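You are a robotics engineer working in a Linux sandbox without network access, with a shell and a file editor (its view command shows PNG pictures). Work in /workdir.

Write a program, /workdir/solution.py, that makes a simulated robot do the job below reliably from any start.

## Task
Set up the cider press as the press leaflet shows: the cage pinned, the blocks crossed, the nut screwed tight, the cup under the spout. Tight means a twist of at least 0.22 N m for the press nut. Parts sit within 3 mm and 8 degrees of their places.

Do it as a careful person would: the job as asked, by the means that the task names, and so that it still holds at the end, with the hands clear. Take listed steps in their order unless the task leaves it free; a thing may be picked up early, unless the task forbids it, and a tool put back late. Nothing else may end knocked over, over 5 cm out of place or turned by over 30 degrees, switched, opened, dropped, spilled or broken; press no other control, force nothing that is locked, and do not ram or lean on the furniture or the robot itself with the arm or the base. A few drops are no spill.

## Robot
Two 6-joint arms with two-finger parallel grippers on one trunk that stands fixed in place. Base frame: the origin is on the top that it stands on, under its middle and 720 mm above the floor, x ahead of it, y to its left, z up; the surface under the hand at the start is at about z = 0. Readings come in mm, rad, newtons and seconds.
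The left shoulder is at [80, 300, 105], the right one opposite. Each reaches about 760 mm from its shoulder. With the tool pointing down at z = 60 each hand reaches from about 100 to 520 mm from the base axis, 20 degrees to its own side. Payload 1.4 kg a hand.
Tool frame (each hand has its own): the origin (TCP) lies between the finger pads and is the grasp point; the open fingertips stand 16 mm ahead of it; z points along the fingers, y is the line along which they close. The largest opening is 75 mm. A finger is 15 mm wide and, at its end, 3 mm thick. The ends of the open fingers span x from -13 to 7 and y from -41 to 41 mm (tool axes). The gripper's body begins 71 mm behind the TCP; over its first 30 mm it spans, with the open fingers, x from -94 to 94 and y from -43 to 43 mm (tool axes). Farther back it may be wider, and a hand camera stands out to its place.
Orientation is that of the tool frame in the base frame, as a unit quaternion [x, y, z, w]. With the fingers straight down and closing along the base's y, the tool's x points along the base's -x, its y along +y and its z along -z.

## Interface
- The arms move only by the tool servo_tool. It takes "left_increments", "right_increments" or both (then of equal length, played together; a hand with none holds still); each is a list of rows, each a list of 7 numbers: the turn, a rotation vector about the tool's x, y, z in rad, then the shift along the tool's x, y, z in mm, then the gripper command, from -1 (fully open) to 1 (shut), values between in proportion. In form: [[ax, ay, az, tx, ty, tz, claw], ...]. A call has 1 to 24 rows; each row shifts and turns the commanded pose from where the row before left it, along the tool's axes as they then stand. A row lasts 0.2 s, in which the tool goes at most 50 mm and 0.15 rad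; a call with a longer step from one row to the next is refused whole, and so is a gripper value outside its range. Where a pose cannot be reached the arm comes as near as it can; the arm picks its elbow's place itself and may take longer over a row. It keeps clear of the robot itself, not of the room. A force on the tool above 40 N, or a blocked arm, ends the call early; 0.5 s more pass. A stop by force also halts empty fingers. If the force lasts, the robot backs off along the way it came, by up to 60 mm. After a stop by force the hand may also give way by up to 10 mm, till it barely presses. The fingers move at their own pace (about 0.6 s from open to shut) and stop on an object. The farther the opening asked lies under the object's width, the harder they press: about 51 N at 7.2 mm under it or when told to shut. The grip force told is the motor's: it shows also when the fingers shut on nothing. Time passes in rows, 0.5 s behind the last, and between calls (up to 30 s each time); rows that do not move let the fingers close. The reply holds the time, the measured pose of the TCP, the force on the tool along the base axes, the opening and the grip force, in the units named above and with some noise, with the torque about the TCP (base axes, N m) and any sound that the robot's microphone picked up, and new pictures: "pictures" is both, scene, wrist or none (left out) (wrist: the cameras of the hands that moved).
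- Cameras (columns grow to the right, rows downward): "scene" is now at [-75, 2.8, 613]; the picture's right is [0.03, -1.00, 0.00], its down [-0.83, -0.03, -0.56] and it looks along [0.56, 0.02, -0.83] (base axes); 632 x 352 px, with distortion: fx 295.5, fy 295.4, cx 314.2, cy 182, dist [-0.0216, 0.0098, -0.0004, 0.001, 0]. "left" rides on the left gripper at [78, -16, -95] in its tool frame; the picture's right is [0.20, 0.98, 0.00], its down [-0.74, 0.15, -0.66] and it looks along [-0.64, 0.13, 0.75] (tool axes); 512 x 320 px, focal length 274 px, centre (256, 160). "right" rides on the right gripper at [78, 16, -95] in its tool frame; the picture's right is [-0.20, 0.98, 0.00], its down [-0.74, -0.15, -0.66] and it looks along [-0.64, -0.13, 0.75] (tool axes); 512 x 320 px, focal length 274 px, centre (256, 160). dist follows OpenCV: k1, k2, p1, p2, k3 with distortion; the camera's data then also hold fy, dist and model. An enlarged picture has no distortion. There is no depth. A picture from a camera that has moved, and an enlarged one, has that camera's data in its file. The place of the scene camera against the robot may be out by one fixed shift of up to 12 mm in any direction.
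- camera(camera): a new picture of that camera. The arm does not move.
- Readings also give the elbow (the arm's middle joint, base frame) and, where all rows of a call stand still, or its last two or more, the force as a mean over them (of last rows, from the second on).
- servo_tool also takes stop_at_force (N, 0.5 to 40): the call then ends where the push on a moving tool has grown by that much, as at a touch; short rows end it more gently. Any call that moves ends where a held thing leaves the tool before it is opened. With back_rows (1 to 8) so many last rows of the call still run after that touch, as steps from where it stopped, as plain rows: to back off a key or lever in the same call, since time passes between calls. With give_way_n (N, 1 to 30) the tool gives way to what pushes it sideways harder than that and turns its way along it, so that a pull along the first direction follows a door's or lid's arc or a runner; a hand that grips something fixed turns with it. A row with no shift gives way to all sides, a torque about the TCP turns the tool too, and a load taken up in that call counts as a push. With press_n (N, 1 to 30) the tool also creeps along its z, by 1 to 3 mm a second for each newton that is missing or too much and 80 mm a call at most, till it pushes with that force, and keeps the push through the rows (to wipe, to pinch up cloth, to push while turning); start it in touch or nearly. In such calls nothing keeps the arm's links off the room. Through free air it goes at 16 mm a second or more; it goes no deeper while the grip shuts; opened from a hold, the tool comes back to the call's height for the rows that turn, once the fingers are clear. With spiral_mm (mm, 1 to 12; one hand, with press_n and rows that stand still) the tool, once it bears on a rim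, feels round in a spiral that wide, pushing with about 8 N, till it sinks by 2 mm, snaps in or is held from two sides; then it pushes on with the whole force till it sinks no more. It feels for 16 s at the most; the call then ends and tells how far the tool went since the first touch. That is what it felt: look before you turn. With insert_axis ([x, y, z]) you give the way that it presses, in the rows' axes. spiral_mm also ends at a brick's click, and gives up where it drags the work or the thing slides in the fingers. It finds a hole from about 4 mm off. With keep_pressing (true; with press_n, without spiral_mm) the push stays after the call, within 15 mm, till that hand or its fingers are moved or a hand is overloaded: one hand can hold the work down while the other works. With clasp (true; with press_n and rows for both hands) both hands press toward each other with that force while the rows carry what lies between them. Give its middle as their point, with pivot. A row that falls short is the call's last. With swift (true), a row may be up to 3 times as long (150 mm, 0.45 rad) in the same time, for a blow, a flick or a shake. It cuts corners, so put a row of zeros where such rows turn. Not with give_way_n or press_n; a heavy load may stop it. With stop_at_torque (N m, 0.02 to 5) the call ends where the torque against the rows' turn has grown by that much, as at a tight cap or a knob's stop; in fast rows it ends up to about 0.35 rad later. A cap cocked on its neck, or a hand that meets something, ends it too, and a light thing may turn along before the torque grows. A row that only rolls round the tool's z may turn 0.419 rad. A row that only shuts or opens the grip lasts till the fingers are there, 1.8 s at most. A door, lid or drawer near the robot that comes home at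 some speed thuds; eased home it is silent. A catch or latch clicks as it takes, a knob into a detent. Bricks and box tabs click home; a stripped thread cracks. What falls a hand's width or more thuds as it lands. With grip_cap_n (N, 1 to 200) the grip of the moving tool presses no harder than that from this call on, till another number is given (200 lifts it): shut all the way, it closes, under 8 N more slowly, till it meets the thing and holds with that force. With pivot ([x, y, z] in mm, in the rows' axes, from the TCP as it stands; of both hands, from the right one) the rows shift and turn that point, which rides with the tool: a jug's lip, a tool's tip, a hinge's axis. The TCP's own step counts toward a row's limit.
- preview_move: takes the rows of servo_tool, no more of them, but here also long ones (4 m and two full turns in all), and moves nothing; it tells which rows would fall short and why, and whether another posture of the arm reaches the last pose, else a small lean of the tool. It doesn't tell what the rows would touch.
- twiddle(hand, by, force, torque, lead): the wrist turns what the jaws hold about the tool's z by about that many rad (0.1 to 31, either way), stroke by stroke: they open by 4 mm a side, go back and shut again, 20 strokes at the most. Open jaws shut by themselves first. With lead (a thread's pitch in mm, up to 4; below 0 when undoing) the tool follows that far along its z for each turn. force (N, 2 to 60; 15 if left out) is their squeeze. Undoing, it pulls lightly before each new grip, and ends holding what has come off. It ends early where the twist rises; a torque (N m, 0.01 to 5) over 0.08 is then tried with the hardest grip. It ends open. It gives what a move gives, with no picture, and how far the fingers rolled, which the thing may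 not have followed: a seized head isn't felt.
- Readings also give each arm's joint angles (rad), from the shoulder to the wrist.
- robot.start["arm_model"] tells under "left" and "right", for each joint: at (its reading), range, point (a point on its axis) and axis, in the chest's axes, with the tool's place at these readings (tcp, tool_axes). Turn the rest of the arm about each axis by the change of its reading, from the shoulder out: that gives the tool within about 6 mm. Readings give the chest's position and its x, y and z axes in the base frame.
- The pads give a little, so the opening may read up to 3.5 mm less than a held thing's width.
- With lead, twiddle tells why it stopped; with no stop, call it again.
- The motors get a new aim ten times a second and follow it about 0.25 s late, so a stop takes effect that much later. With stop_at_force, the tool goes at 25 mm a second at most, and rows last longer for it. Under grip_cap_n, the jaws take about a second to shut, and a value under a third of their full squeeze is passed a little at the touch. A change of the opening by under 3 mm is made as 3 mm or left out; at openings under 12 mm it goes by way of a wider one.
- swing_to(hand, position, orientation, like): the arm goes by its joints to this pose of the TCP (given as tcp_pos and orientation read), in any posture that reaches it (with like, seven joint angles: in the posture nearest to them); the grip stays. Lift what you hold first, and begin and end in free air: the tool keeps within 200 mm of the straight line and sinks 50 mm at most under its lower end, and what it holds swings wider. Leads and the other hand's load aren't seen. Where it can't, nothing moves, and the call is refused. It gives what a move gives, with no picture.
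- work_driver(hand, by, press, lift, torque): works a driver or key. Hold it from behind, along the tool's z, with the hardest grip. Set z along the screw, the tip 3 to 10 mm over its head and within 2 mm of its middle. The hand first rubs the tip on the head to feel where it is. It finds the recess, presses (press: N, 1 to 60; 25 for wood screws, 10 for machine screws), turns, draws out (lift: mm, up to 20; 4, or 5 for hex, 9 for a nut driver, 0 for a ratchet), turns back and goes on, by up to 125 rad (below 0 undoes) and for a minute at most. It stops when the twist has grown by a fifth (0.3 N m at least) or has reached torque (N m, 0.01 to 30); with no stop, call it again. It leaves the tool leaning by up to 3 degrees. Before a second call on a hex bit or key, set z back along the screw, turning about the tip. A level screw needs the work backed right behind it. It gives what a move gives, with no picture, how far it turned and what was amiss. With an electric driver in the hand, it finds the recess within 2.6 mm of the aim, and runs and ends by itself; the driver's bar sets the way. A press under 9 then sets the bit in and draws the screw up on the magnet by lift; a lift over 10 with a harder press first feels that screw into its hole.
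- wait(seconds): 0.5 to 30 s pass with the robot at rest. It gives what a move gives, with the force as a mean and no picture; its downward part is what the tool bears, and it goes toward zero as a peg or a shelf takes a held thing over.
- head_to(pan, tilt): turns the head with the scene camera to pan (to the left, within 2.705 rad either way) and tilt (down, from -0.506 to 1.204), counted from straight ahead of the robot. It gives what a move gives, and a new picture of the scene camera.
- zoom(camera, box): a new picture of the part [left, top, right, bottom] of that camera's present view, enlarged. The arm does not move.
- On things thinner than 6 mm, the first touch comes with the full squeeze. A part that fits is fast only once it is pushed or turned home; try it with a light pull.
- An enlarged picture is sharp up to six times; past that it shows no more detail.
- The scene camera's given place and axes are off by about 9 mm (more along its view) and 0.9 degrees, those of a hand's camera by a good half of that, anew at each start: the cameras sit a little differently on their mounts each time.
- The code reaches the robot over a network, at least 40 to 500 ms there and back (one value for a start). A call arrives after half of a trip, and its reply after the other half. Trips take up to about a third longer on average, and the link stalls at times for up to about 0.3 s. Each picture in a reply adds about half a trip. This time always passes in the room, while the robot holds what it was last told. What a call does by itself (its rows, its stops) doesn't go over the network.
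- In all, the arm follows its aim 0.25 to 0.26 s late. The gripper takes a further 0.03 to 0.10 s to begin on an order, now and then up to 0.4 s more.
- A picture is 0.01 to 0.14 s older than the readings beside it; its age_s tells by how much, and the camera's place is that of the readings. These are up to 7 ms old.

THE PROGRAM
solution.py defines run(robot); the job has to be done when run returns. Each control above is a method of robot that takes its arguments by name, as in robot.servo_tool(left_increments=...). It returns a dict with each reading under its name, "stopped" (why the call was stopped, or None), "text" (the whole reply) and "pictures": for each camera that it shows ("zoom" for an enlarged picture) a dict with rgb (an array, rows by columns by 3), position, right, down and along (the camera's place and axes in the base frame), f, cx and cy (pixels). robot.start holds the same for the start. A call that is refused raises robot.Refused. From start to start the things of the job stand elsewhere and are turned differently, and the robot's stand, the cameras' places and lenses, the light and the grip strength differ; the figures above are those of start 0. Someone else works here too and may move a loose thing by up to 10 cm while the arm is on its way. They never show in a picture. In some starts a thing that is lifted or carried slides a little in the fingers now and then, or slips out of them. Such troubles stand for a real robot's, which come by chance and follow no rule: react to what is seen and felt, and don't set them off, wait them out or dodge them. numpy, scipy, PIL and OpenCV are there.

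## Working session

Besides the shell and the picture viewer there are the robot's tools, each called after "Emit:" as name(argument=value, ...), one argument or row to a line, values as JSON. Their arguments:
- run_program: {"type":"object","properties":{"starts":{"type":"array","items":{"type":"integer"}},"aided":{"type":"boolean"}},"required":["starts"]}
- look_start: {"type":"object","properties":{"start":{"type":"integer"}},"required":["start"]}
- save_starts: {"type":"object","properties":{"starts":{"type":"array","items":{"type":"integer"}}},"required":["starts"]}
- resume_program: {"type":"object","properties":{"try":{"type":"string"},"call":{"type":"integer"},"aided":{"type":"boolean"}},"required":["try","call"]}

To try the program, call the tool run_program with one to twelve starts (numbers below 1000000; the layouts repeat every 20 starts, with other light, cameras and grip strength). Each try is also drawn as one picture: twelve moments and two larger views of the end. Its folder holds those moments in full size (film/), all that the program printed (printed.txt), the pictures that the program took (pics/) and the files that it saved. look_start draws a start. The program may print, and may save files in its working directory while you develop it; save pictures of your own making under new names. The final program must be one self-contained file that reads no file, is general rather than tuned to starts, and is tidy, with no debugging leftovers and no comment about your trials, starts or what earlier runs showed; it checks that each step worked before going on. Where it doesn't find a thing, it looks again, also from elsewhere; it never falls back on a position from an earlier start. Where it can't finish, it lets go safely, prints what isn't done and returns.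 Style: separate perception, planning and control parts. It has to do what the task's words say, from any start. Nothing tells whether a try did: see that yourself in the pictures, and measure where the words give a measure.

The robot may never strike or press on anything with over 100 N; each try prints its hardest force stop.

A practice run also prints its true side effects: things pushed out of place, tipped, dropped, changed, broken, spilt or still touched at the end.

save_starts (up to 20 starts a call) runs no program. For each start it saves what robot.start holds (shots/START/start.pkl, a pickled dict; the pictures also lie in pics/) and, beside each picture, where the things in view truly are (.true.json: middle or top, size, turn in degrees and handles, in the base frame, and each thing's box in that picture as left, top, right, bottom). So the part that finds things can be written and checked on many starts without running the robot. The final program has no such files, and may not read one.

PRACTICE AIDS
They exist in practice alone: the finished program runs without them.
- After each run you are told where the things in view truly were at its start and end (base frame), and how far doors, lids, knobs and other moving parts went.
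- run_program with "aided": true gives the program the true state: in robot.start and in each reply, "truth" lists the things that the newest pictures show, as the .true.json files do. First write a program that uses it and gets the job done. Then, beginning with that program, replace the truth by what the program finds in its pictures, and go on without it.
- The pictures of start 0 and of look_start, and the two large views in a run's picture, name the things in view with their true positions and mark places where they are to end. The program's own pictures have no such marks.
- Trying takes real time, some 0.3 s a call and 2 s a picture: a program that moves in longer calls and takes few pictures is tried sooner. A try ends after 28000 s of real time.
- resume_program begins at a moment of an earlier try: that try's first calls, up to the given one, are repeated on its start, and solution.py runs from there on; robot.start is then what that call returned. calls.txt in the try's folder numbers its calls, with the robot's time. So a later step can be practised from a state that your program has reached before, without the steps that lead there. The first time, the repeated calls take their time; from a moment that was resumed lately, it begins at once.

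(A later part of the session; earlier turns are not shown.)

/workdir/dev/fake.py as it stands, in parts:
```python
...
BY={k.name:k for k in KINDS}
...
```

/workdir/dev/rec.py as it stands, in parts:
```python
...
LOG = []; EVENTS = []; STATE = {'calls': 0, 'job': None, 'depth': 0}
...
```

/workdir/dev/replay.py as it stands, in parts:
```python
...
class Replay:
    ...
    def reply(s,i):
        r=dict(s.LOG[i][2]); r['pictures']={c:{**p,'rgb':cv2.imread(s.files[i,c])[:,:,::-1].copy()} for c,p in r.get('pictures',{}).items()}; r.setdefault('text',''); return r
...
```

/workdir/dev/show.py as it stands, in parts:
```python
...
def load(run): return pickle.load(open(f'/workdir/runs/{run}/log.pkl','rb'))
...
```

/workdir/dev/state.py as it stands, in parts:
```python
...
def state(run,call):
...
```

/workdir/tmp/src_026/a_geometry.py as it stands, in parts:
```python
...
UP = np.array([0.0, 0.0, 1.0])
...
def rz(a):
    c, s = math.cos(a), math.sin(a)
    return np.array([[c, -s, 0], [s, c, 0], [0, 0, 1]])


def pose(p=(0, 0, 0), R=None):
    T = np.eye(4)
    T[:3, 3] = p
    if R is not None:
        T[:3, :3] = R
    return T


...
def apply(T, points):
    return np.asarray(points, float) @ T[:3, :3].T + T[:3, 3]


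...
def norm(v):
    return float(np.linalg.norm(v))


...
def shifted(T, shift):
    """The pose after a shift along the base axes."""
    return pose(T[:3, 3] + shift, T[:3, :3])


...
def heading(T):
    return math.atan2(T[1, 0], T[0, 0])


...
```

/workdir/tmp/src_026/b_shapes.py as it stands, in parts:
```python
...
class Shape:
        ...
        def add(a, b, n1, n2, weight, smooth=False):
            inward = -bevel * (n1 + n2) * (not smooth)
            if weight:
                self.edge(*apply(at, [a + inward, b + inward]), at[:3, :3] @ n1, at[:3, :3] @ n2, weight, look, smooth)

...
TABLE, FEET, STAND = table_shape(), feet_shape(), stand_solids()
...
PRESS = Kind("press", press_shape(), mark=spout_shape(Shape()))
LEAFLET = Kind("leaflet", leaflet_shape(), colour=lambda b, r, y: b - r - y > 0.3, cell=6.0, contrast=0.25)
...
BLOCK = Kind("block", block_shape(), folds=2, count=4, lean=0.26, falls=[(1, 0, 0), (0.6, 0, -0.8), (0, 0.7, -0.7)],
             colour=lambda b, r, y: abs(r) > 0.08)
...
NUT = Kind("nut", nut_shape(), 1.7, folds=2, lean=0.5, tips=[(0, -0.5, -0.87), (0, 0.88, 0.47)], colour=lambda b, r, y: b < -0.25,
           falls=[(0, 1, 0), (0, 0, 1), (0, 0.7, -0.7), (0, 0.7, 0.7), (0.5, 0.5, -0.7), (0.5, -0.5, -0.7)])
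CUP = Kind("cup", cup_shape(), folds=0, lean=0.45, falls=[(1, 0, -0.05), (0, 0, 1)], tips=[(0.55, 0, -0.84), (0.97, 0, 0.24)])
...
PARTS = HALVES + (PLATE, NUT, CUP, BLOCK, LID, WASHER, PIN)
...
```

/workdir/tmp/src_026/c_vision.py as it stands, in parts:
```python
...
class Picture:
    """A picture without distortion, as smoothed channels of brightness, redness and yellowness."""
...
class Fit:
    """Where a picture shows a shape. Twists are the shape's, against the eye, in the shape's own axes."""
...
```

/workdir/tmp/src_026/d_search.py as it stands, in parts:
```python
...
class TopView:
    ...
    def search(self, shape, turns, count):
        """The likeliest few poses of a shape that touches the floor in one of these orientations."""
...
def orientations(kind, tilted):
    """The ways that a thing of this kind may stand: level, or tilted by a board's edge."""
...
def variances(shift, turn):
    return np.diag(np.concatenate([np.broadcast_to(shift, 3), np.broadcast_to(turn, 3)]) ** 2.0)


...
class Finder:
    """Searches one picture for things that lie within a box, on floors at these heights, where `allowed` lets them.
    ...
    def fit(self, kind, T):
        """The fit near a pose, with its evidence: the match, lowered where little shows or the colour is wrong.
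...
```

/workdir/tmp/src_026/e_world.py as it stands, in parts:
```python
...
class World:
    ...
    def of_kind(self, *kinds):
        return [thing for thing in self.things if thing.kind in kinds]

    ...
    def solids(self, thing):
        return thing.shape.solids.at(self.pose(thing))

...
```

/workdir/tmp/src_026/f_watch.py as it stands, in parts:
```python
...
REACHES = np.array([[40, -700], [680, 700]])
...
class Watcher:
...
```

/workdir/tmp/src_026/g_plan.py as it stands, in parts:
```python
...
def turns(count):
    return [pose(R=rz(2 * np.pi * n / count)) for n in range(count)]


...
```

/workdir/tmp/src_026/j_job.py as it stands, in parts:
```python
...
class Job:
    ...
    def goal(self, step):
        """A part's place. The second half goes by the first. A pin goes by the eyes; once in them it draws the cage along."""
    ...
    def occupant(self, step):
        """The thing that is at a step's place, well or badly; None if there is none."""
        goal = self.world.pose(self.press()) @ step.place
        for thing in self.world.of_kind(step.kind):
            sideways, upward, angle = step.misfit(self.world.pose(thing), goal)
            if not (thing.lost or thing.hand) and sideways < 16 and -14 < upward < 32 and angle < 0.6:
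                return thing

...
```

View /workdir/tmp/m.png

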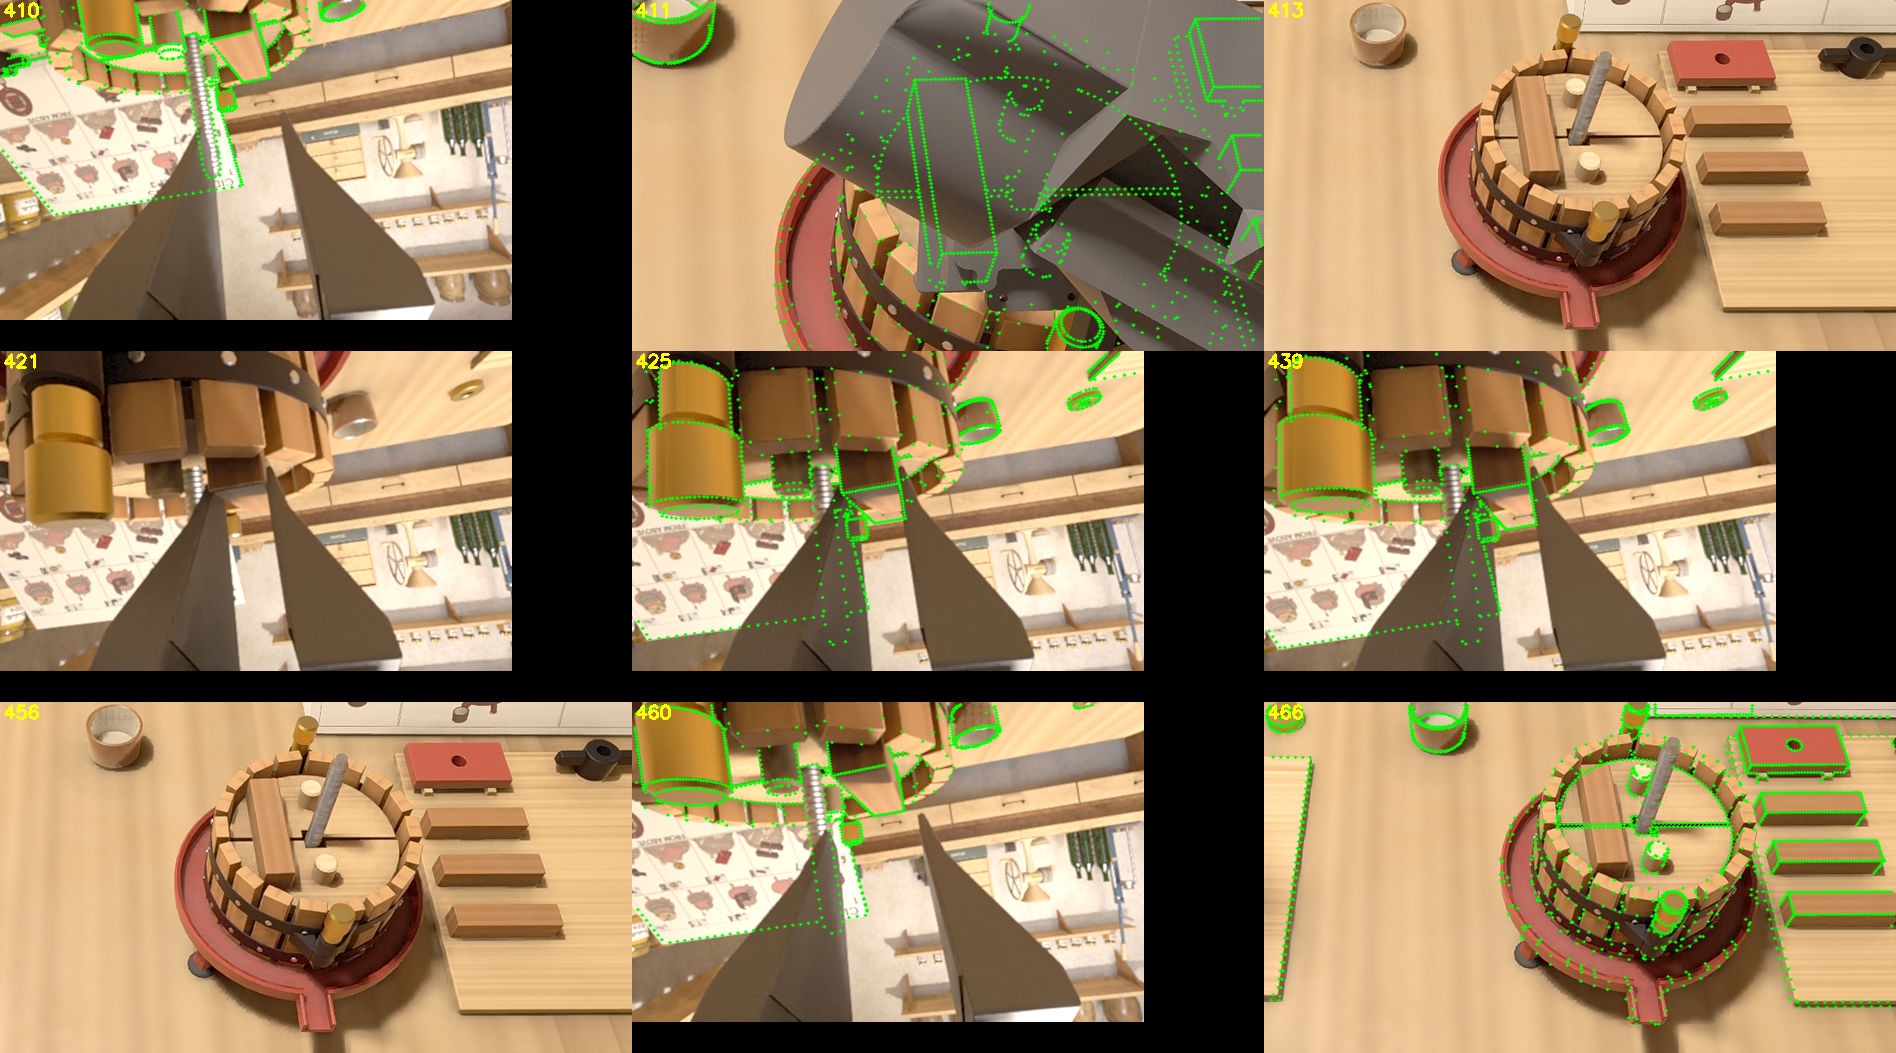

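```bash
cd /workdir; sed -n 60,192p src/d_search.py; sed -n 1,16p dev/perc.py; sed -n 23,60p dev/perc.py; cat dev/falls.py
```

```text
        free = self.flattened(free, cv2.BORDER_CONSTANT)
        for layer, (i, k) in zip(self.layers, self.index):
            keep = free.take(i, 0, mode="clip").take(k, 1, mode="clip")
            layer *= keep
            layer += 2 - 2 * keep

    def search(self, shape, turns, count):
        """The likeliest few poses of a shape that touches the floor in one of these orientations."""
        heights = [-((shape.hull - shape.centre) @ R[2]).min() for R in turns]
        tiles = np.ceil(self.cells * self.cell / max(0.42 * self.eye_at[2], 100)).astype(int)
        cuts = [np.linspace(0, cells, n + 1).astype(int) for cells, n in zip(self.cells, tiles)]
        found = []
        for (i0, i1), (k0, k1) in itertools.product(*(zip(c, c[1:]) for c in cuts)):
            windows = np.lib.stride_tricks.sliding_window_view(self.layers, (i1 - i0, k1 - k0), (2, 3))
            middle = self.box[0] + self.cell * np.array([i0 + i1, k0 + k1]) / 2
            for R, z in zip(turns, heights):
                toward = unit(self.eye_at - [*middle, z])
                points, along = (v @ R.T for v in template(shape, tuple(np.round(4 * toward @ R))))
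                along = along[:, :2] - along[:, 2:] * toward[:2] / toward[2]
                i, k = np.round(points[:, :2] / self.cell).astype(int).clip(-self.rim, self.rim).T + self.rim
                layer = np.round((points[:, 2] + z) / self.cell).astype(int).clip(0, len(windows) - 1)
                score = windows[layer, sectors(along * [1, -1]), i + i0, k + k0].sum(0, dtype=np.uint8)
                for value, k, i in peaks(score, 1 if len(turns) > 3 else 3, 4):
                    found.append((value, np.array([*(self.box[0] + self.cell * np.array([i + i0, k + k0])), z]), R))
        poses = []
        for _, centre, R in sorted(found, key=lambda f: -f[0])[:60 * count]:
            T = pose(centre + self.floor * UP - R @ shape.centre, R)
            moves = [np.linalg.norm(apply(T - other, shape.hull), axis=1).max() for other in poses]
            if min(moves, default=np.inf) > 0.17 * shape.radius + 8 and sum(m < shape.radius for m in moves) < 3:
                poses.append(T)
            if len(poses) == count:
                break
        return poses


@functools.lru_cache(None)
def orientations(kind, tilted):
    """The ways that a thing of this kind may stand: level, or tilted by a board's edge."""
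    fineness = kind.cell * (3.2 if tilted else 2.2) / kind.shape.levers[2]
    count = math.ceil(2 * np.pi / kind.folds / fineness) if kind.folds else 1
    yaws = [rz(2 * np.pi * n / count / max(kind.folds, 1)) for n in range(count)]
    if not tilted:
        return [R for R in yaws if kind is not LEAFLET or R[0, 0] > 0.5]
    rings = round(kind.lean / max(0.14, 5 / kind.shape.radius))
    return [rot(kind.lean * ring / (rings + 0.3) * rz(a)[0]) @ R for ring in range(1, rings + 1)
            for a in np.arange(6 * ring) * np.pi / (3 * ring) for R in yaws]


@functools.lru_cache(None)
def fallen_orientations(kind):
    """The ways that a thing of this kind may lie after a fall, the level ones among them."""
    count = math.ceil(2 * np.pi * kind.shape.radius / (2.6 * kind.cell))
    leans = [np.eye(3)] + [rot(0.22 * rz(a)[0]) for a in np.arange(4) * np.pi / 2]
    return orientations(kind, False) + [rz(2 * np.pi * n / count) @ lean @ facing_down(down)
                                        for down in kind.falls for lean in leans for n in range(count)]


def variances(shift, turn):
    return np.diag(np.concatenate([np.broadcast_to(shift, 3), np.broadcast_to(turn, 3)]) ** 2.0)


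def about(centre, cov):
    """The covariance of a pose's twist, from that of a twist about a point of it."""
    A = adjoint(pose(centre))
    return A @ cov @ A.T


def sighting_cov(shape, T, eye, across, along, turn):
    """A covariance that is wide along the line of sight."""
    ray = unit(apply(inv(T), eye[:3, 3]) - shape.centre)
    cov = variances(across, turn)
    cov[:3, :3] += along ** 2 * np.outer(ray, ray)
    return about(shape.centre, cov)


class Finder:
    """Searches one picture for things that lie within a box, on floors at these heights, where `allowed` lets them.
    Those that have fallen are also sought where they would show against a backdrop."""

    def __init__(self, picture, eye, box, blockers, allowed, floors=(0,), backdrops=()):
        self.picture, self.eye, self.box, self.floors, self.backdrops = picture, eye, box, floors, backdrops
        self.blockers, self.allowed, self.views = blockers + [(solids, -0.3) for solids in backdrops], allowed, {}

    def view(self, kind, floor, fallen):
        key = (kind.cell, kind.contrast, floor, fallen)
        if key not in self.views:
            self.views[key] = TopView(self.picture, self.eye, self.box, *key[:3])
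            self.views[key].erase(Solids.joined([s for s, _ in self.blockers if not (fallen and s in self.backdrops)]))
        return self.views[key]

    def explain(self, solids):
        self.blockers.append((solids, -0.3))
        for view in self.views.values():
            view.erase(solids)

    def fit(self, kind, T):
        """The fit near a pose, with its evidence: the match, lowered where little shows or the colour is wrong.
        Seen edge-on, a washer is little more than two lines."""
        turn = 0.02 + 3.5 / kind.shape.radius if kind in PARTS else [0.01, 0.01, 0.03]
        cov = sighting_cov(kind.shape, T, self.eye, 3 if kind in PARTS else 5, 12, turn)
        fit = Fit(kind.shape, T, self.picture, self.eye, cov, self.blockers, shifts=False)
        fit.evidence = fit.score * min(1.0, 0.5 + 0.75 * fit.seen * min(1.0, fit.samples.framed + 0.3))
        if fit.match and kind.colour and not kind.colour(*fit.samples.tint(self.picture)):
            fit.evidence *= 0.7
        if kind is WASHER and abs(unit((fit.pose - self.eye)[:3, 3]) @ fit.pose[:3, 2]) < 0.25:
            fit.evidence *= 0.7
        if kind.lean:
            fit.evidence -= min(0.07 * (tilt(fit.pose) / kind.lean) ** 2, 0.08)
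        if fit.evidence > 0 and not self.allowed(kind, fit.pose, self.eye[:3, 3]):
            fit.evidence = 0.0
        return fit

    def mark(self, kind, T):
        return mark_shows(kind, T, self.picture, self.eye, self.blockers)

    def best(self, kind, tilted, fallen):
        fit = self.best_of(kind, orientations(kind, False))
        if tilted and kind.lean and fit.evidence < 0.68:
            fit = max(fit, self.best_of(kind, orientations(kind, True)), key=lambda f: f.evidence)
        fits = [fit]
        if fallen and kind.falls:
            fits.append(self.best_of(kind, fallen_orientations(kind), fallen))
        elif kind in BOARDS:
            fits += [self.fit(kind, fit.pose @ pose(R=rz(n * np.pi / 2))) for n in (1, 2, 3)]
        elif kind is PRESS:
            turned = [fit.pose @ pose(R=rz(a)) for a in np.radians(np.arange(0, 360, 2))]
            fits = [self.fit(kind, max(turned, key=lambda T: self.mark(kind, T)))]
        return max(fits, key=lambda f: f.evidence)

    def best_of(self, kind, turns, fallen=False):
        count = 24 if fallen else 14 if kind in BOARDS or len(turns) > 300 else 7
        views = [self.view(kind, floor, fallen) for floor in self.floors]
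        return max((self.fit(kind, T) for view in views for T in view.search(kind.shape, turns, count)), key=lambda f: f.evidence)
"""perc.py RUN from to [show calls..]: replays a try's perception with the present source and compares it with the truth.
   LOGGED=1: draws the logged estimate instead (fast)"""
from show import *
from replay import Replay
import cv2
def overlay(W,P,sc=2,things=None,eye=None,most=130):
    im=cv2.resize(P.rgb[:,:,::-1],None,fx=sc,fy=sc,interpolation=cv2.INTER_CUBIC); im=np.clip((im/255.)**0.6*280,0,255).astype('u1')
    if not most: return im
    th=things or [(t.shape,W.pose(t)) for t in W.things if not t.lost]; eye=W.eye(P) if eye is None else eye
    rb=Watcher.robot_blockers(type('o',(),{'world':W}),P) if W else []
    if W and P.camera!='scene': th.append((fingers_shape(W.gap[P.camera]),W.tool(P.camera)))
    for k,(sh,T) in enumerate(th):
        own=isinstance(sh,Group)
        s=Samples(sh,T,P,eye,[(o.solids.at(X),-0.3) for o,X in th if X is not T]+([] if own else rb),most=most)
        for p in s.pixels: cv2.circle(im,tuple(np.round((p+0.5)*sc*4-2).astype(int)),4,(255,255,0) if own else (0,255,0),-1,cv2.LINE_AA,2)
    return im
def replay(run,upto=10**9,each=None,before=None):
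    R=Replay(run); OPS={}
    for e in R.EV:
        if 'op' in e: OPS.setdefault(e['call'],[]).append(e)
    W=World(R.start); V=Watcher(R,W); S=type('S',(),{})(); S.W,S.V,S.R,S.P=W,V,R,None
    def match(rec):
        n,T,h=rec[:3]; c=apply(T,BY[n].shape.centre); ts=[t for t in W.things if t.kind.name==n and t.hand==h]
        t=min(ts,key=lambda t:norm(W.centre(t)-c),default=None)
        return t if t and norm(W.centre(t)-c)<45 else None
    def unpack(x,M):
        if isinstance(x,dict) and 'thing' in x: return None if x['thing'] is None else M[x['thing']]
        if isinstance(x,dict) and 'picture' in x: return S.P
        if isinstance(x,list): return [y for y in (unpack(y,M) for y in x) if y is not None]
        return tuple(unpack(y,M) for y in x) if isinstance(x,tuple) else x
    zooms=[]; V.table_picture=lambda: merged_picture(zooms[-7:]); last=[]
    for i,(n,kw,r) in enumerate(R.LOG):
        if i>upto: break
        if 'refused' in r: continue
        if i and 'clock' in r: W.take(r)
        S.i,S.reply=i,r
        if n in('camera','zoom','head_to'):
            c,d=list(R.reply(i)['pictures'].items())[0]
            if n=='head_to': V.scene=d
            elif n=='zoom': zooms=zooms[-7:]+[d]; S.P=Picture(d,'scene')
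            else: S.P=Picture(d,c); W.take_picture(S.P)
        for o in OPS.get(i,[]):
            M=[match(rec) for rec in o['before']]
            if len(o['before'])<len(last):
                for rec in last:
                    if not any(b[0]==rec[0] and norm((b[1]-rec[1])[:3,3])<1 for b in o['before']) and match(rec) and match(rec) not in M: W.things.remove(match(rec))
            last=o['after']; V.fallen={BY[k] for k in o['fallen']}
            for t,rec in zip(M,o['before']):
                if t: t.fitted,t.turns=rec[4:6]
            if i==0: h=list(SIDE)[OPS[0].index(o) if OPS[0][0] is o else 1]; S.P=Picture(R.start['pictures'][h],h)
            args=unpack(o['args'],M); S.focus=args[1] if o['op']=='observe' and len(args)>1 else []
            if args and args[0] is None: print(i,'no thing for',o['op']); continue
            if o['op'] in('turn_frame','attach'):
                t=args[0]; T=o['before'][M.index(t)][1]
"""falls.py kind fall N [seed]: can the planner bring a thing that has fallen near its place? (teleporting)"""
from fake import *
def teleport(J,line):
    W=J.world
    def take(p): line.append('take(%s%.1f)'%(p.hand[0],p.cost)); J.last=p; W.turn_frame(p.thing,p.spin); assert norm(rotvec(p.spin[:3,:3]))<1e-6 or p.thing.kind.folds!=1
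    def put(site,surely=True):
        p=J.last; i=site.best(p.hand,p.grip,-3.5)[1]
        if i is None: raise Trouble('cannot be put as held')
        T=site.poses[i]; W.filter.value[site.thing]=T; line.append('put@%s t%.0f'%(W.centre(site.thing)[:2].round(),np.degrees(tilt(T)))); return True
    def drag(t,hand,tool,shift):
        line.append('DRAG'); T=W.pose(t); W.filter.value[t]=pose(T[:3,3]+shift,rz(heading(T))); seat(W,t)
    def recover():
        t=J.last.thing; T=W.pose(t); d=-T[2,:3]; t.fallen=False; c=W.centre(t)
        ends=[np.array([0,0,-1.])]+[sp[:3,:3]@unit(f) for f in t.kind.falls for sp in spins(t.kind)]
        e=ends[0] if d[2]<-0.6 else max(ends,key=lambda e:e@d); ax=np.cross(T[:3,:3]@e,-UP); Rm=rot(unit(ax)*math.acos(min(1,e@d)))@T[:3,:3]
        W.filter.value[t]=pose(c-Rm@t.shape.centre,Rm); seat(W,t); line.append('->t%.0f'%np.degrees(tilt(W.pose(t))))
    J.recover=recover
    J.skills.take,J.skills.put,J.skills.drag=take,put,drag; J.look_again=lambda k:0
def scene(name,fall,rng,at=None):
    sid=int(rng.integers(20)); R,J=setup(sid); W=J.world; W.filter.cov*=1e-3
    steps=[s for s in J.steps if s.kind.name.endswith(name)]; st=steps[rng.integers(len(steps))]
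    if not W.of_kind(st.kind): return scene(name,fall,rng)
    for s in J.steps[:J.steps.index(st)]:
        c=J.loose(s.kind) or [W.add(s.kind,np.eye(4))]; W.filter.value[c[0]]=J.goal(s); c[0].fitted=True
    c=J.loose(st.kind)
    if not c: return scene(name,fall,rng)
    th=c[0]; W.things=[t for t in W.things if t not in c[1:] or st.kind in HALVES]; home=W.centre(th)
    others=Solids.joined([STAND]+[W.solids(t) for t in W.things if t is not th and t.kind not in BOARDS])
    for _ in range(400):
        Rm=rz(rng.uniform(0,2*np.pi))@(facing_down(st.kind.falls[fall]) if fall>=0 else np.eye(3)); p=home+np.r_[rng.normal(0,55,2),0]
        W.filter.value[th]=pose(p-Rm@th.shape.centre,Rm); seat(W,th)
        pts=apply(W.pose(th),th.shape.skin); low=pts[pts[:,2]<pts[:,2].min()+4]
        if abs(p[1])<530 and 100<p[0]<600 and W.solids(th).gap_to(others)>2 and np.ptp(W.ground(low))<2: return sid,J,st,th
    return scene(name,fall,rng)
if __name__=='__main__':
    name,fall,N=sys.argv[1],int(sys.argv[2]),int(sys.argv[3]); rng=np.random.default_rng(int(sys.argv[4]) if len(sys.argv)>4 else 0); good=0
    for n in range(N):
        sid,J,st,th=scene(name,fall,rng); W=J.world; line=[]; teleport(J,line); t0=time.process_time()
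        head='L%d %s z%s'%(sid,W.centre(th).round(),W.pose(th)[:2,2].round(1))
        try: J.bring(st); good+=1; ok='ok  '
        except Trouble as e: ok='FAIL'; line.append(str(e)[:22])
        if ok=='FAIL' or os.environ.get('V'): print(ok,head,' '.join(line),'%.0fs'%(time.process_time()-t0),flush=True)
    print(name,fall,'%d/%d'%(good,N))
```

```bash
cd /workdir/dev; export OMP_NUM_THREADS=1 OPENBLAS_NUM_THREADS=1; sed -n 1,59p ../src/d_search.py | sed -n 20,59p; cat > t144.py <<'EOF'
from state import *
from replay import Replay
run='026_start144'; R,J,LOG,EV=state(run,465); W=J.world; RP=Replay(run)
e=[e for e in EV if e.get('op')=='search' and e['call']==466][0]
print([(r[0],apply(r[1],BY[r[0]].shape.centre).round()) for r in e['after'] if r[0]=='block'], e['args'][1:], e['fallen'])
W.things=[]
for n,T,h,lost,fitted,tn,fallen in e['before']:
    t=W.add(BY[n],T); t.lost,t.fitted=lost,fitted
P=Picture(RP.reply(466)['pictures']['zoom'],'scene'); eye=e['eye']; V=Watcher(R,W); V.fallen={BLOCK}
known=[STAND]+[W.solids(t) for t in W.of_kind(PRESS,*PARTS)]
for floor in (0,50,110,120,155):
    F=Finder(P,eye,np.clip(e['args'][1],*REACHES),[(s,-0.3) for s in known],V.may_lie,(floor,),[W.solids(t) for t in W.of_kind(LEAFLET)])
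    view=F.view(BLOCK,floor,False); out=[]
    for T in view.search(BLOCK.shape,orientations(BLOCK,False),7):
        f=F.fit(BLOCK,T); out.append('%s h%.0f->%s %.2f'%(apply(T,BLOCK.shape.centre).round(),np.degrees(heading(T)),apply(f.pose,BLOCK.shape.centre).round(),f.evidence))
    print(floor,*out[:4],sep='\n   ')
for c,h in (([301,-121,131],-6),([292,-123,131],0)):
    T=pose(np.array(c)-[0,0,11],rz(np.radians(h))); f=F.fit(BLOCK,T); print('direct',apply(f.pose,BLOCK.shape.centre).round(),f.evidence,f.match,f.score,f.seen)
    f=Fit(BLOCK.shape,T,P,eye,variances([8,8,2],[.05,.05,.15]),F.blockers); print('wide',apply(f.pose,BLOCK.shape.centre).round(),f.match,f.score,f.seen)
EOF
timeout 200 python3 t144.py
```

```text
    seen = np.nonzero(~shape.solids.hide(points, eye_at, -0.6))[0]
    chosen = seen[np.linspace(0, len(seen) - 1, TEMPLATE_POINTS).astype(int)]
    return points[chosen] - shape.centre, along[k[chosen]]


class TopView:
    """A picture's edges, laid on level planes over a box of a floor; arrays are indexed by x, then y."""

    def __init__(self, picture, eye, box, cell, contrast, floor):
        self.picture, self.eye, self.cell, self.box, self.floor = picture, eye, cell, np.array(box, float), floor
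        self.eye_at = eye[:3, 3] - floor * UP
        self.cells = ((self.box[1] - self.box[0]) / cell).astype(int) + 1
        self.rim = 52 if cell < 4 else 40
        corner, size = self.box[0] - self.rim * cell, self.cells + 2 * self.rim
        heights = np.arange(0, min(45 * cell, 0.55 * self.eye_at[2]) + cell, cell)
        spots = corner + cell * np.arange(size.max())[:, None]
        spots = [self.eye_at[:2] + (spots - self.eye_at[:2]) * self.eye_at[2] / (self.eye_at[2] - z) for z in heights]
        ends = np.array([s[n, [0, 1]] for s in (spots[0], spots[-1]) for n in (0, size - 1)])
        origin, fine = np.maximum(ends.min(0), corner - 200), cell / 2
        self.size = tuple(((np.minimum(ends.max(0), corner + size * cell + 200) - origin) / fine).astype(int)[::-1])
        self.index = [[np.round((s[:size[a], a] - origin[a]) / fine).astype(int) for a in (0, 1)] for s in spots]
        lens = np.array([[picture.f, 0, picture.middle[0]], [0, picture.f, picture.middle[1]], [0, 0, 1]])
        self.to_picture = lens @ eye[:3, :3].T @ np.column_stack([[0, fine, 0], [fine, 0, 0], [*origin, 0] - self.eye_at])
        blur = 0.3 * fine * picture.f / norm([*self.box.mean(0), 0] - self.eye_at)
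        flat = self.flattened(cv2.GaussianBlur(picture.channels, (0, 0), blur), cv2.BORDER_REPLICATE)
        maps = [np.clip(m * EDGE_LEVELS / 0.85 + 1.2, 0, EDGE_LEVELS).astype(np.uint8) for m in edge_maps(flat, 2, contrast)]
        self.layers = np.array([[m.take(i, 0, mode="clip").take(k, 1, mode="clip") for m in maps] for i, k in self.index])

    def flattened(self, image, border):
        return cv2.warpPerspective(image, self.to_picture, self.size, borderMode=border,
                                   flags=cv2.WARP_INVERSE_MAP | cv2.INTER_LINEAR)

    def erase(self, solids):
        """Lets what these solids cover in the picture count neither for nor against a shape."""
        free = np.ones((self.picture.height, self.picture.width), np.uint8)
        for pixels, depth in zip(*self.picture.project(self.eye, solids.corners)):
            if depth.min() > 20:
                outline = cv2.convexHull(pixels.astype(np.int32))
                cv2.fillConvexPoly(free, outline, 0)
                cv2.polylines(free, [outline], True, 0, 5)
[('block', array([ 381., -337.,   20.])), ('block', array([ 277., -336.,   20.])), ('block', array([ 329., -337.,   19.])), ('block', array([ 504., -263.,   29.]))] ((array([ 140.82, -269.61]), array([440.82,  30.39])), (0, 50, 110, 155)) ['block']
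0
   [ 204. -222.   11.] h131->[ 199. -215.   22.] 0.15
   [ 231. -249.   11.] h139->[ 235. -249.   13.] 0.16
   [ 249. -264.   11.] h147->[ 243. -258.   23.] 0.22
   [ 294. -270.   11.] h0->[ 290. -265.   20.] 0.31
50
   [ 183. -207.   61.] h131->[ 183. -204.   65.] 0.21
   [ 201. -225.   61.] h139->[ 198. -222.   67.] 0.20
   [ 261. -240.   61.] h0->[ 252. -239.   74.] 0.33
   [ 237. -252.   61.] h147->[ 243. -250.   55.] 0.23
110
   [ 159. -270.  121.] h90->[ 170. -283.   94.] 0.33
   [ 228. -213.  121.] h0->[ 231. -213.  129.] 0.30
   [ 156. -186.  121.] h131->[ 156. -180.  133.] 0.22
   [ 312. -270.  121.] h90->[ 332. -279.  105.] 0.43
120
   [ 177. -264.  131.] h90->[ 178. -261.  134.] 0.36
   [ 150. -270.  131.] h82->[ 170. -286.   95.] 0.30
   [ 186. -210.  131.] h0->[ 185. -213.  127.] 0.28
   [ 153. -264.  131.] h98->[ 170. -281.   96.] 0.30
155
   [ 156. -252.  166.] h90->[ 166. -255.  154.] 0.49
   [ 171. -192.  166.] h0->[ 167. -191.  176.] 0.25
   [ 153. -183.  166.] h131->[ 150. -179.  164.] 0.22
   [ 198. -195.  166.] h172->[ 214. -202.  149.] 0.21
direct [ 296. -123.  128.] 0.6538105103925868 0.7098263761960276 0.6792189075952518 0.7207792207792207
wide [ 290. -123.  129.] 0.7541856429488331 0.7424892830115227 0.7066666666666667
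direct [ 297. -125.  120.] 0.7816778898581586 0.7930098140752081 0.7868601179526437 0.6621621621621622
wide [ 290. -122.  129.] 0.7453730306593969 0.7428116816917717 0.72
```

```bash
cd /workdir/dev; export OMP_NUM_THREADS=1 OPENBLAS_NUM_THREADS=1; sed -n 566,615p ../src/g_plan.py; cat > tplace.py <<'EOF'
from state import *
from replay import Replay
import glob
def guesses(kind,T):
    return [shifted(T@pose(R=rz(a)),s) for a in ((0,) if not kind.folds else np.arange(6)*np.pi/6 if kind is NUT else (0,0.2,-0.2)) for s in (0*UP,*(7*t[:3,0] for t in turns(4)))]
res={}
for run in sys.argv[2:]:
    R,J,LOG,EV=state(run,30); W=J.world; RP=Replay(run); V=Watcher(R,W)
    for d in [e for e in EV if e['tag']=='>do' ]:
        es=[e for e in EV if e.get('op')=='observe' and e['call']==d['call']]
        if not es: continue
        e=es[-1]; W.things=[]
        for n,T,h,lost,fitted,tn,fallen in e['after']:
            t=W.add(BY[n],T); t.lost,t.fitted=lost,fitted
        P=Picture(RP.reply(d['call'])['pictures']['zoom'],'scene'); k=[s.name for s in J.steps].index(d['label'])
        for j,tag in ((k,'empty'),(k-1,'full')):
            st=J.steps[j]; occ=J.occupant(st)
            if j<0 or st.kind is CUP or bool(occ)!=(tag=='full'): continue
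            keep=W.things; W.things=[t for t in keep if t is not occ]; V.fallen={st.kind}
            F=Finder(P,e['eye'],REACHES,[(s,-0.3) for s in [STAND]+[W.solids(t) for t in W.of_kind(PRESS,*PARTS)]],V.may_lie)
            T=J.goal(st); t0=time.process_time(); f=max((F.fit(st.kind,G) for G in guesses(st.kind,T)),key=lambda f:f.evidence); W.things=keep
            res.setdefault((j,tag),[]).append((f.evidence,norm(apply(f.pose,st.kind.shape.centre)-apply(T,st.kind.shape.centre)),time.process_time()-t0))
pickle.dump(res,open(sys.argv[1],'wb'))
EOF
(timeout 250 python3 tplace.py ../tmp/pl1.pkl 026_start140 026_start141 026_start142 026_start143 024_start121 024_start128 024_start130 &  timeout 250 python3 tplace.py ../tmp/pl2.pkl 026_start145 025_start113 025_start115 024_start134 024_start137 024_start129 023_start106; wait); cat > tplace2.py <<'EOF'
import pickle,numpy as np
a=pickle.load(open('/workdir/tmp/pl1.pkl','rb')); b=pickle.load(open('/workdir/tmp/pl2.pkl','rb'))
for j in range(13):
    E=np.array(a.get((j,'empty'),[])+b.get((j,'empty'),[])); F=np.array(a.get((j,'full'),[])+b.get((j,'full'),[]))
    print(j,'empty',np.sort(E[:,0])[::-1][:4].round(2),'n',len(E),'full',np.sort(F[:,0])[:4].round(2) if len(F) else '','med %.2f off max %.0f t %.1f'%(np.median(F[:,0]),F[:,1].max(),F[:,2].mean()) if len(F) else '')
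EOF
python3 tplace2.py
```

```text
PIN_FOOT, LID_FOOT, LID_TOP, PLATE_TOP, NUT_SEAT = 84.4, 108.4, 119.55, 175.55, 185.7
THREAD_START, PITCH = 196.0, 1.75
CUP_OUT, BLOCK_OUT = 140.5, 32.0
STACKED = (LID, BLOCK, PLATE, WASHER)
GUIDED = (PIN, PLATE, WASHER, NUT)  # the eyes or the spindle keep these from shifting


class Step:
    """One part's place in the frame of the press, and the shifts (in the part's frame) by which it gets there."""

    def __init__(self, name, kind, at, yaw, way):
        self.name, self.kind, self.place, self.way = name, kind, pose(at, rz(yaw)), np.array(way, float)
        self.spins = turns(24) if kind is NUT else spins(kind)
        self.tries, self.passed = 0, False

    def lies_on(self, other):
        if other.kind in HALVES:
            return self.kind in (HIGH_HALF, PIN) and self is not other
        return self.kind in STACKED and other.kind in STACKED and self.place[2, 3] > other.place[2, 3]

    def misfit(self, T, goal):
        """How far a part at this pose is from its goal: sideways, upward and in angle."""
        spin = self.nearest_spin(T, goal)
        points = [self.kind.shape.centre] + [(x, 0, 56) for x in (EYE_X, -EYE_X) if self.kind in HALVES]
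        shifts = apply(T, points) - apply(goal @ spin, points)
        angle = norm(rotvec((inv(goal @ spin) @ T)[:3, :3])) if len(self.spins) < 3 else tilt(inv(goal) @ T)
        return np.linalg.norm(shifts[:, :2], axis=1).max(), shifts[0, 2], angle

    def nearest_spin(self, T, goal):
        return max(self.spins, key=lambda spin: np.trace(inv(goal @ spin) @ T))


def leaflet_steps():
    """The halves are aimed a little beyond their places, as they settle toward the arm when it lets go."""
    half_way, pin_way = [(0, 12, 78), (0, 12, 25), (0, 12, 4)], [(0, 0, 64), (0, 0, 43), (0, 0, 20), (0, 0, 5)]
    lid_way, block_way = np.array([(0, 17, 58), (0, 0.2, 34), (0, 0.5, 16), (0, 0.5, 5)]), [(0, 14, 45), (0, 0, 27), (0, 0, 4)]
    return [Step("the low-eyed cage half", LOW_HALF, (0, 0, FLOOR), 0, half_way + [(0.6, 0, 2.5)]),
            Step("the high-eyed cage half", HIGH_HALF, (0, 0, FLOOR), np.pi, half_way + [(-0.6, 0, 2.5)]),
            Step("the far locking pin", PIN, (EYE_X, 0, PIN_FOOT), 0, pin_way),
            Step("the locking pin by the spout", PIN, (-EYE_X, 0, PIN_FOOT), 0, pin_way),
            Step("the far lid", LID, (0, 0, LID_FOOT), -np.pi / 2, lid_way),
            Step("the near lid", LID, (0, 0, LID_FOOT), np.pi / 2, lid_way + (0, 0.6, 0)),
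            Step("the left lower block", BLOCK, (0, BLOCK_OUT, LID_TOP), 0, block_way),
            Step("the right lower block", BLOCK, (0, -BLOCK_OUT, LID_TOP), np.pi, block_way),
            Step("the far upper block", BLOCK, (BLOCK_OUT, 0, LID_TOP + 22), -np.pi / 2, block_way),
            Step("the near upper block", BLOCK, (-BLOCK_OUT, 0, LID_TOP + 22), np.pi / 2, block_way),
            Step("the thrust plate", PLATE, (0, 0, LID_TOP + 44), 0, [(0, 0, 64), (0, 0, 49), (0, 0, 28), (0, 0, 5)]),
            Step("the washer", WASHER, (0, 0, PLATE_TOP), 0, [(0, 0, 52), (0, 0, 37), (0, 0, 18), (0, 0, 4)]),
            Step("the press nut", NUT, (0, 0, THREAD_START + 0.7), 0, [(0, 0, 30), (0, 0, 15.5), (0, 0, 6)]),
Traceback (most recent call last):
  File "/workdir/dev/tplace.py", line 15, in <module>
    P=Picture(RP.reply(d['call'])['pictures']['zoom'],'scene'); k=[s.name for s in J.steps].index(d['label'])
              ~~~~~~~~~~~~~~~~~~~~~~~~~~~~~~~^^^^^^^^
KeyError: 'zoom'
Traceback (most recent call last):
  File "/workdir/dev/tplace.py", line 15, in <module>
    P=Picture(RP.reply(d['call'])['pictures']['zoom'],'scene'); k=[s.name for s in J.steps].index(d['label'])
              ~~~~~~~~~~~~~~~~~~~~~~~~~~~~~~~^^^^^^^^
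KeyError: 'zoom'
Traceback (most recent call last):
  File "/workdir/dev/tplace2.py", line 2, in <module>
    a=pickle.load(open('/workdir/tmp/pl1.pkl','rb')); b=pickle.load(open('/workdir/tmp/pl2.pkl','rb'))
                  ~~~~^^^^^^^^^^^^^^^^^^^^^^^^^^^^^
FileNotFoundError: [Errno 2] No such file or directory: '/workdir/tmp/pl1.pkl'
```

```bash
cd /workdir/dev; export OMP_NUM_THREADS=1 OPENBLAS_NUM_THREADS=1; sed -i "s/        if not es: continue/        if not es or LOG[d['call']][0]!='zoom' or len(es[-1]['args'][1])>15 or es[-1]['args'][0]['picture']!='scene': continue/" tplace.py
(timeout 250 python3 tplace.py ../tmp/pl1.pkl 026_start140 026_start141 026_start142 026_start143 024_start121 024_start128 024_start130 &  timeout 250 python3 tplace.py ../tmp/pl2.pkl 026_start145 025_start113 025_start115 024_start134 024_start137 024_start129 023_start106; wait); python3 tplace2.py
```

```text
0 empty [0.26 0.24 0.24 0.24] n 14 full [0.67 0.68 0.69 0.69] med 0.70 off max 2 t 0.3
1 empty [0.28 0.25 0.25 0.25] n 14 full [0.64 0.65 0.65 0.66] med 0.67 off max 2 t 0.3
2 empty [0.32 0.23 0.22 0.2 ] n 14 full [0.61 0.69 0.71 0.71] med 0.75 off max 22 t 0.0
3 empty [0.53 0.49 0.46 0.45] n 14 full [0.7 0.7 0.7 0.7] med 0.72 off max 5 t 0.1
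4 empty [0.53 0.52 0.51 0.51] n 14 full [0.77 0.78 0.78 0.78] med 0.80 off max 3 t 0.3
5 empty [0.55 0.51 0.51 0.51] n 15 full [0.65 0.67 0.67 0.68] med 0.70 off max 6 t 0.2
6 empty [0.23 0.23 0.22 0.19] n 14 full [0.75 0.76 0.76 0.78] med 0.78 off max 11 t 0.2
7 empty [0.4  0.39 0.39 0.38] n 14 full [0.69 0.71 0.72 0.72] med 0.75 off max 8 t 0.2
8 empty [0.49 0.41 0.41 0.39] n 16 full [0.44 0.59 0.59 0.6 ] med 0.62 off max 11 t 0.2
9 empty [0.38 0.35 0.33 0.3 ] n 14 full [0.75 0.75 0.75 0.76] med 0.78 off max 11 t 0.2
10 empty [0.28 0.28 0.26 0.26] n 14 full [0.7  0.73 0.74 0.75] med 0.77 off max 10 t 0.2
11 empty [0.35 0.34 0.32 0.32] n 15 full [0.7  0.72 0.72 0.73] med 0.76 off max 12 t 0.0
12 empty [0.32 0.3  0.28 0.28] n 14 full [0.62 0.62 0.63 0.63] med 0.65 off max 11 t 0.4
```

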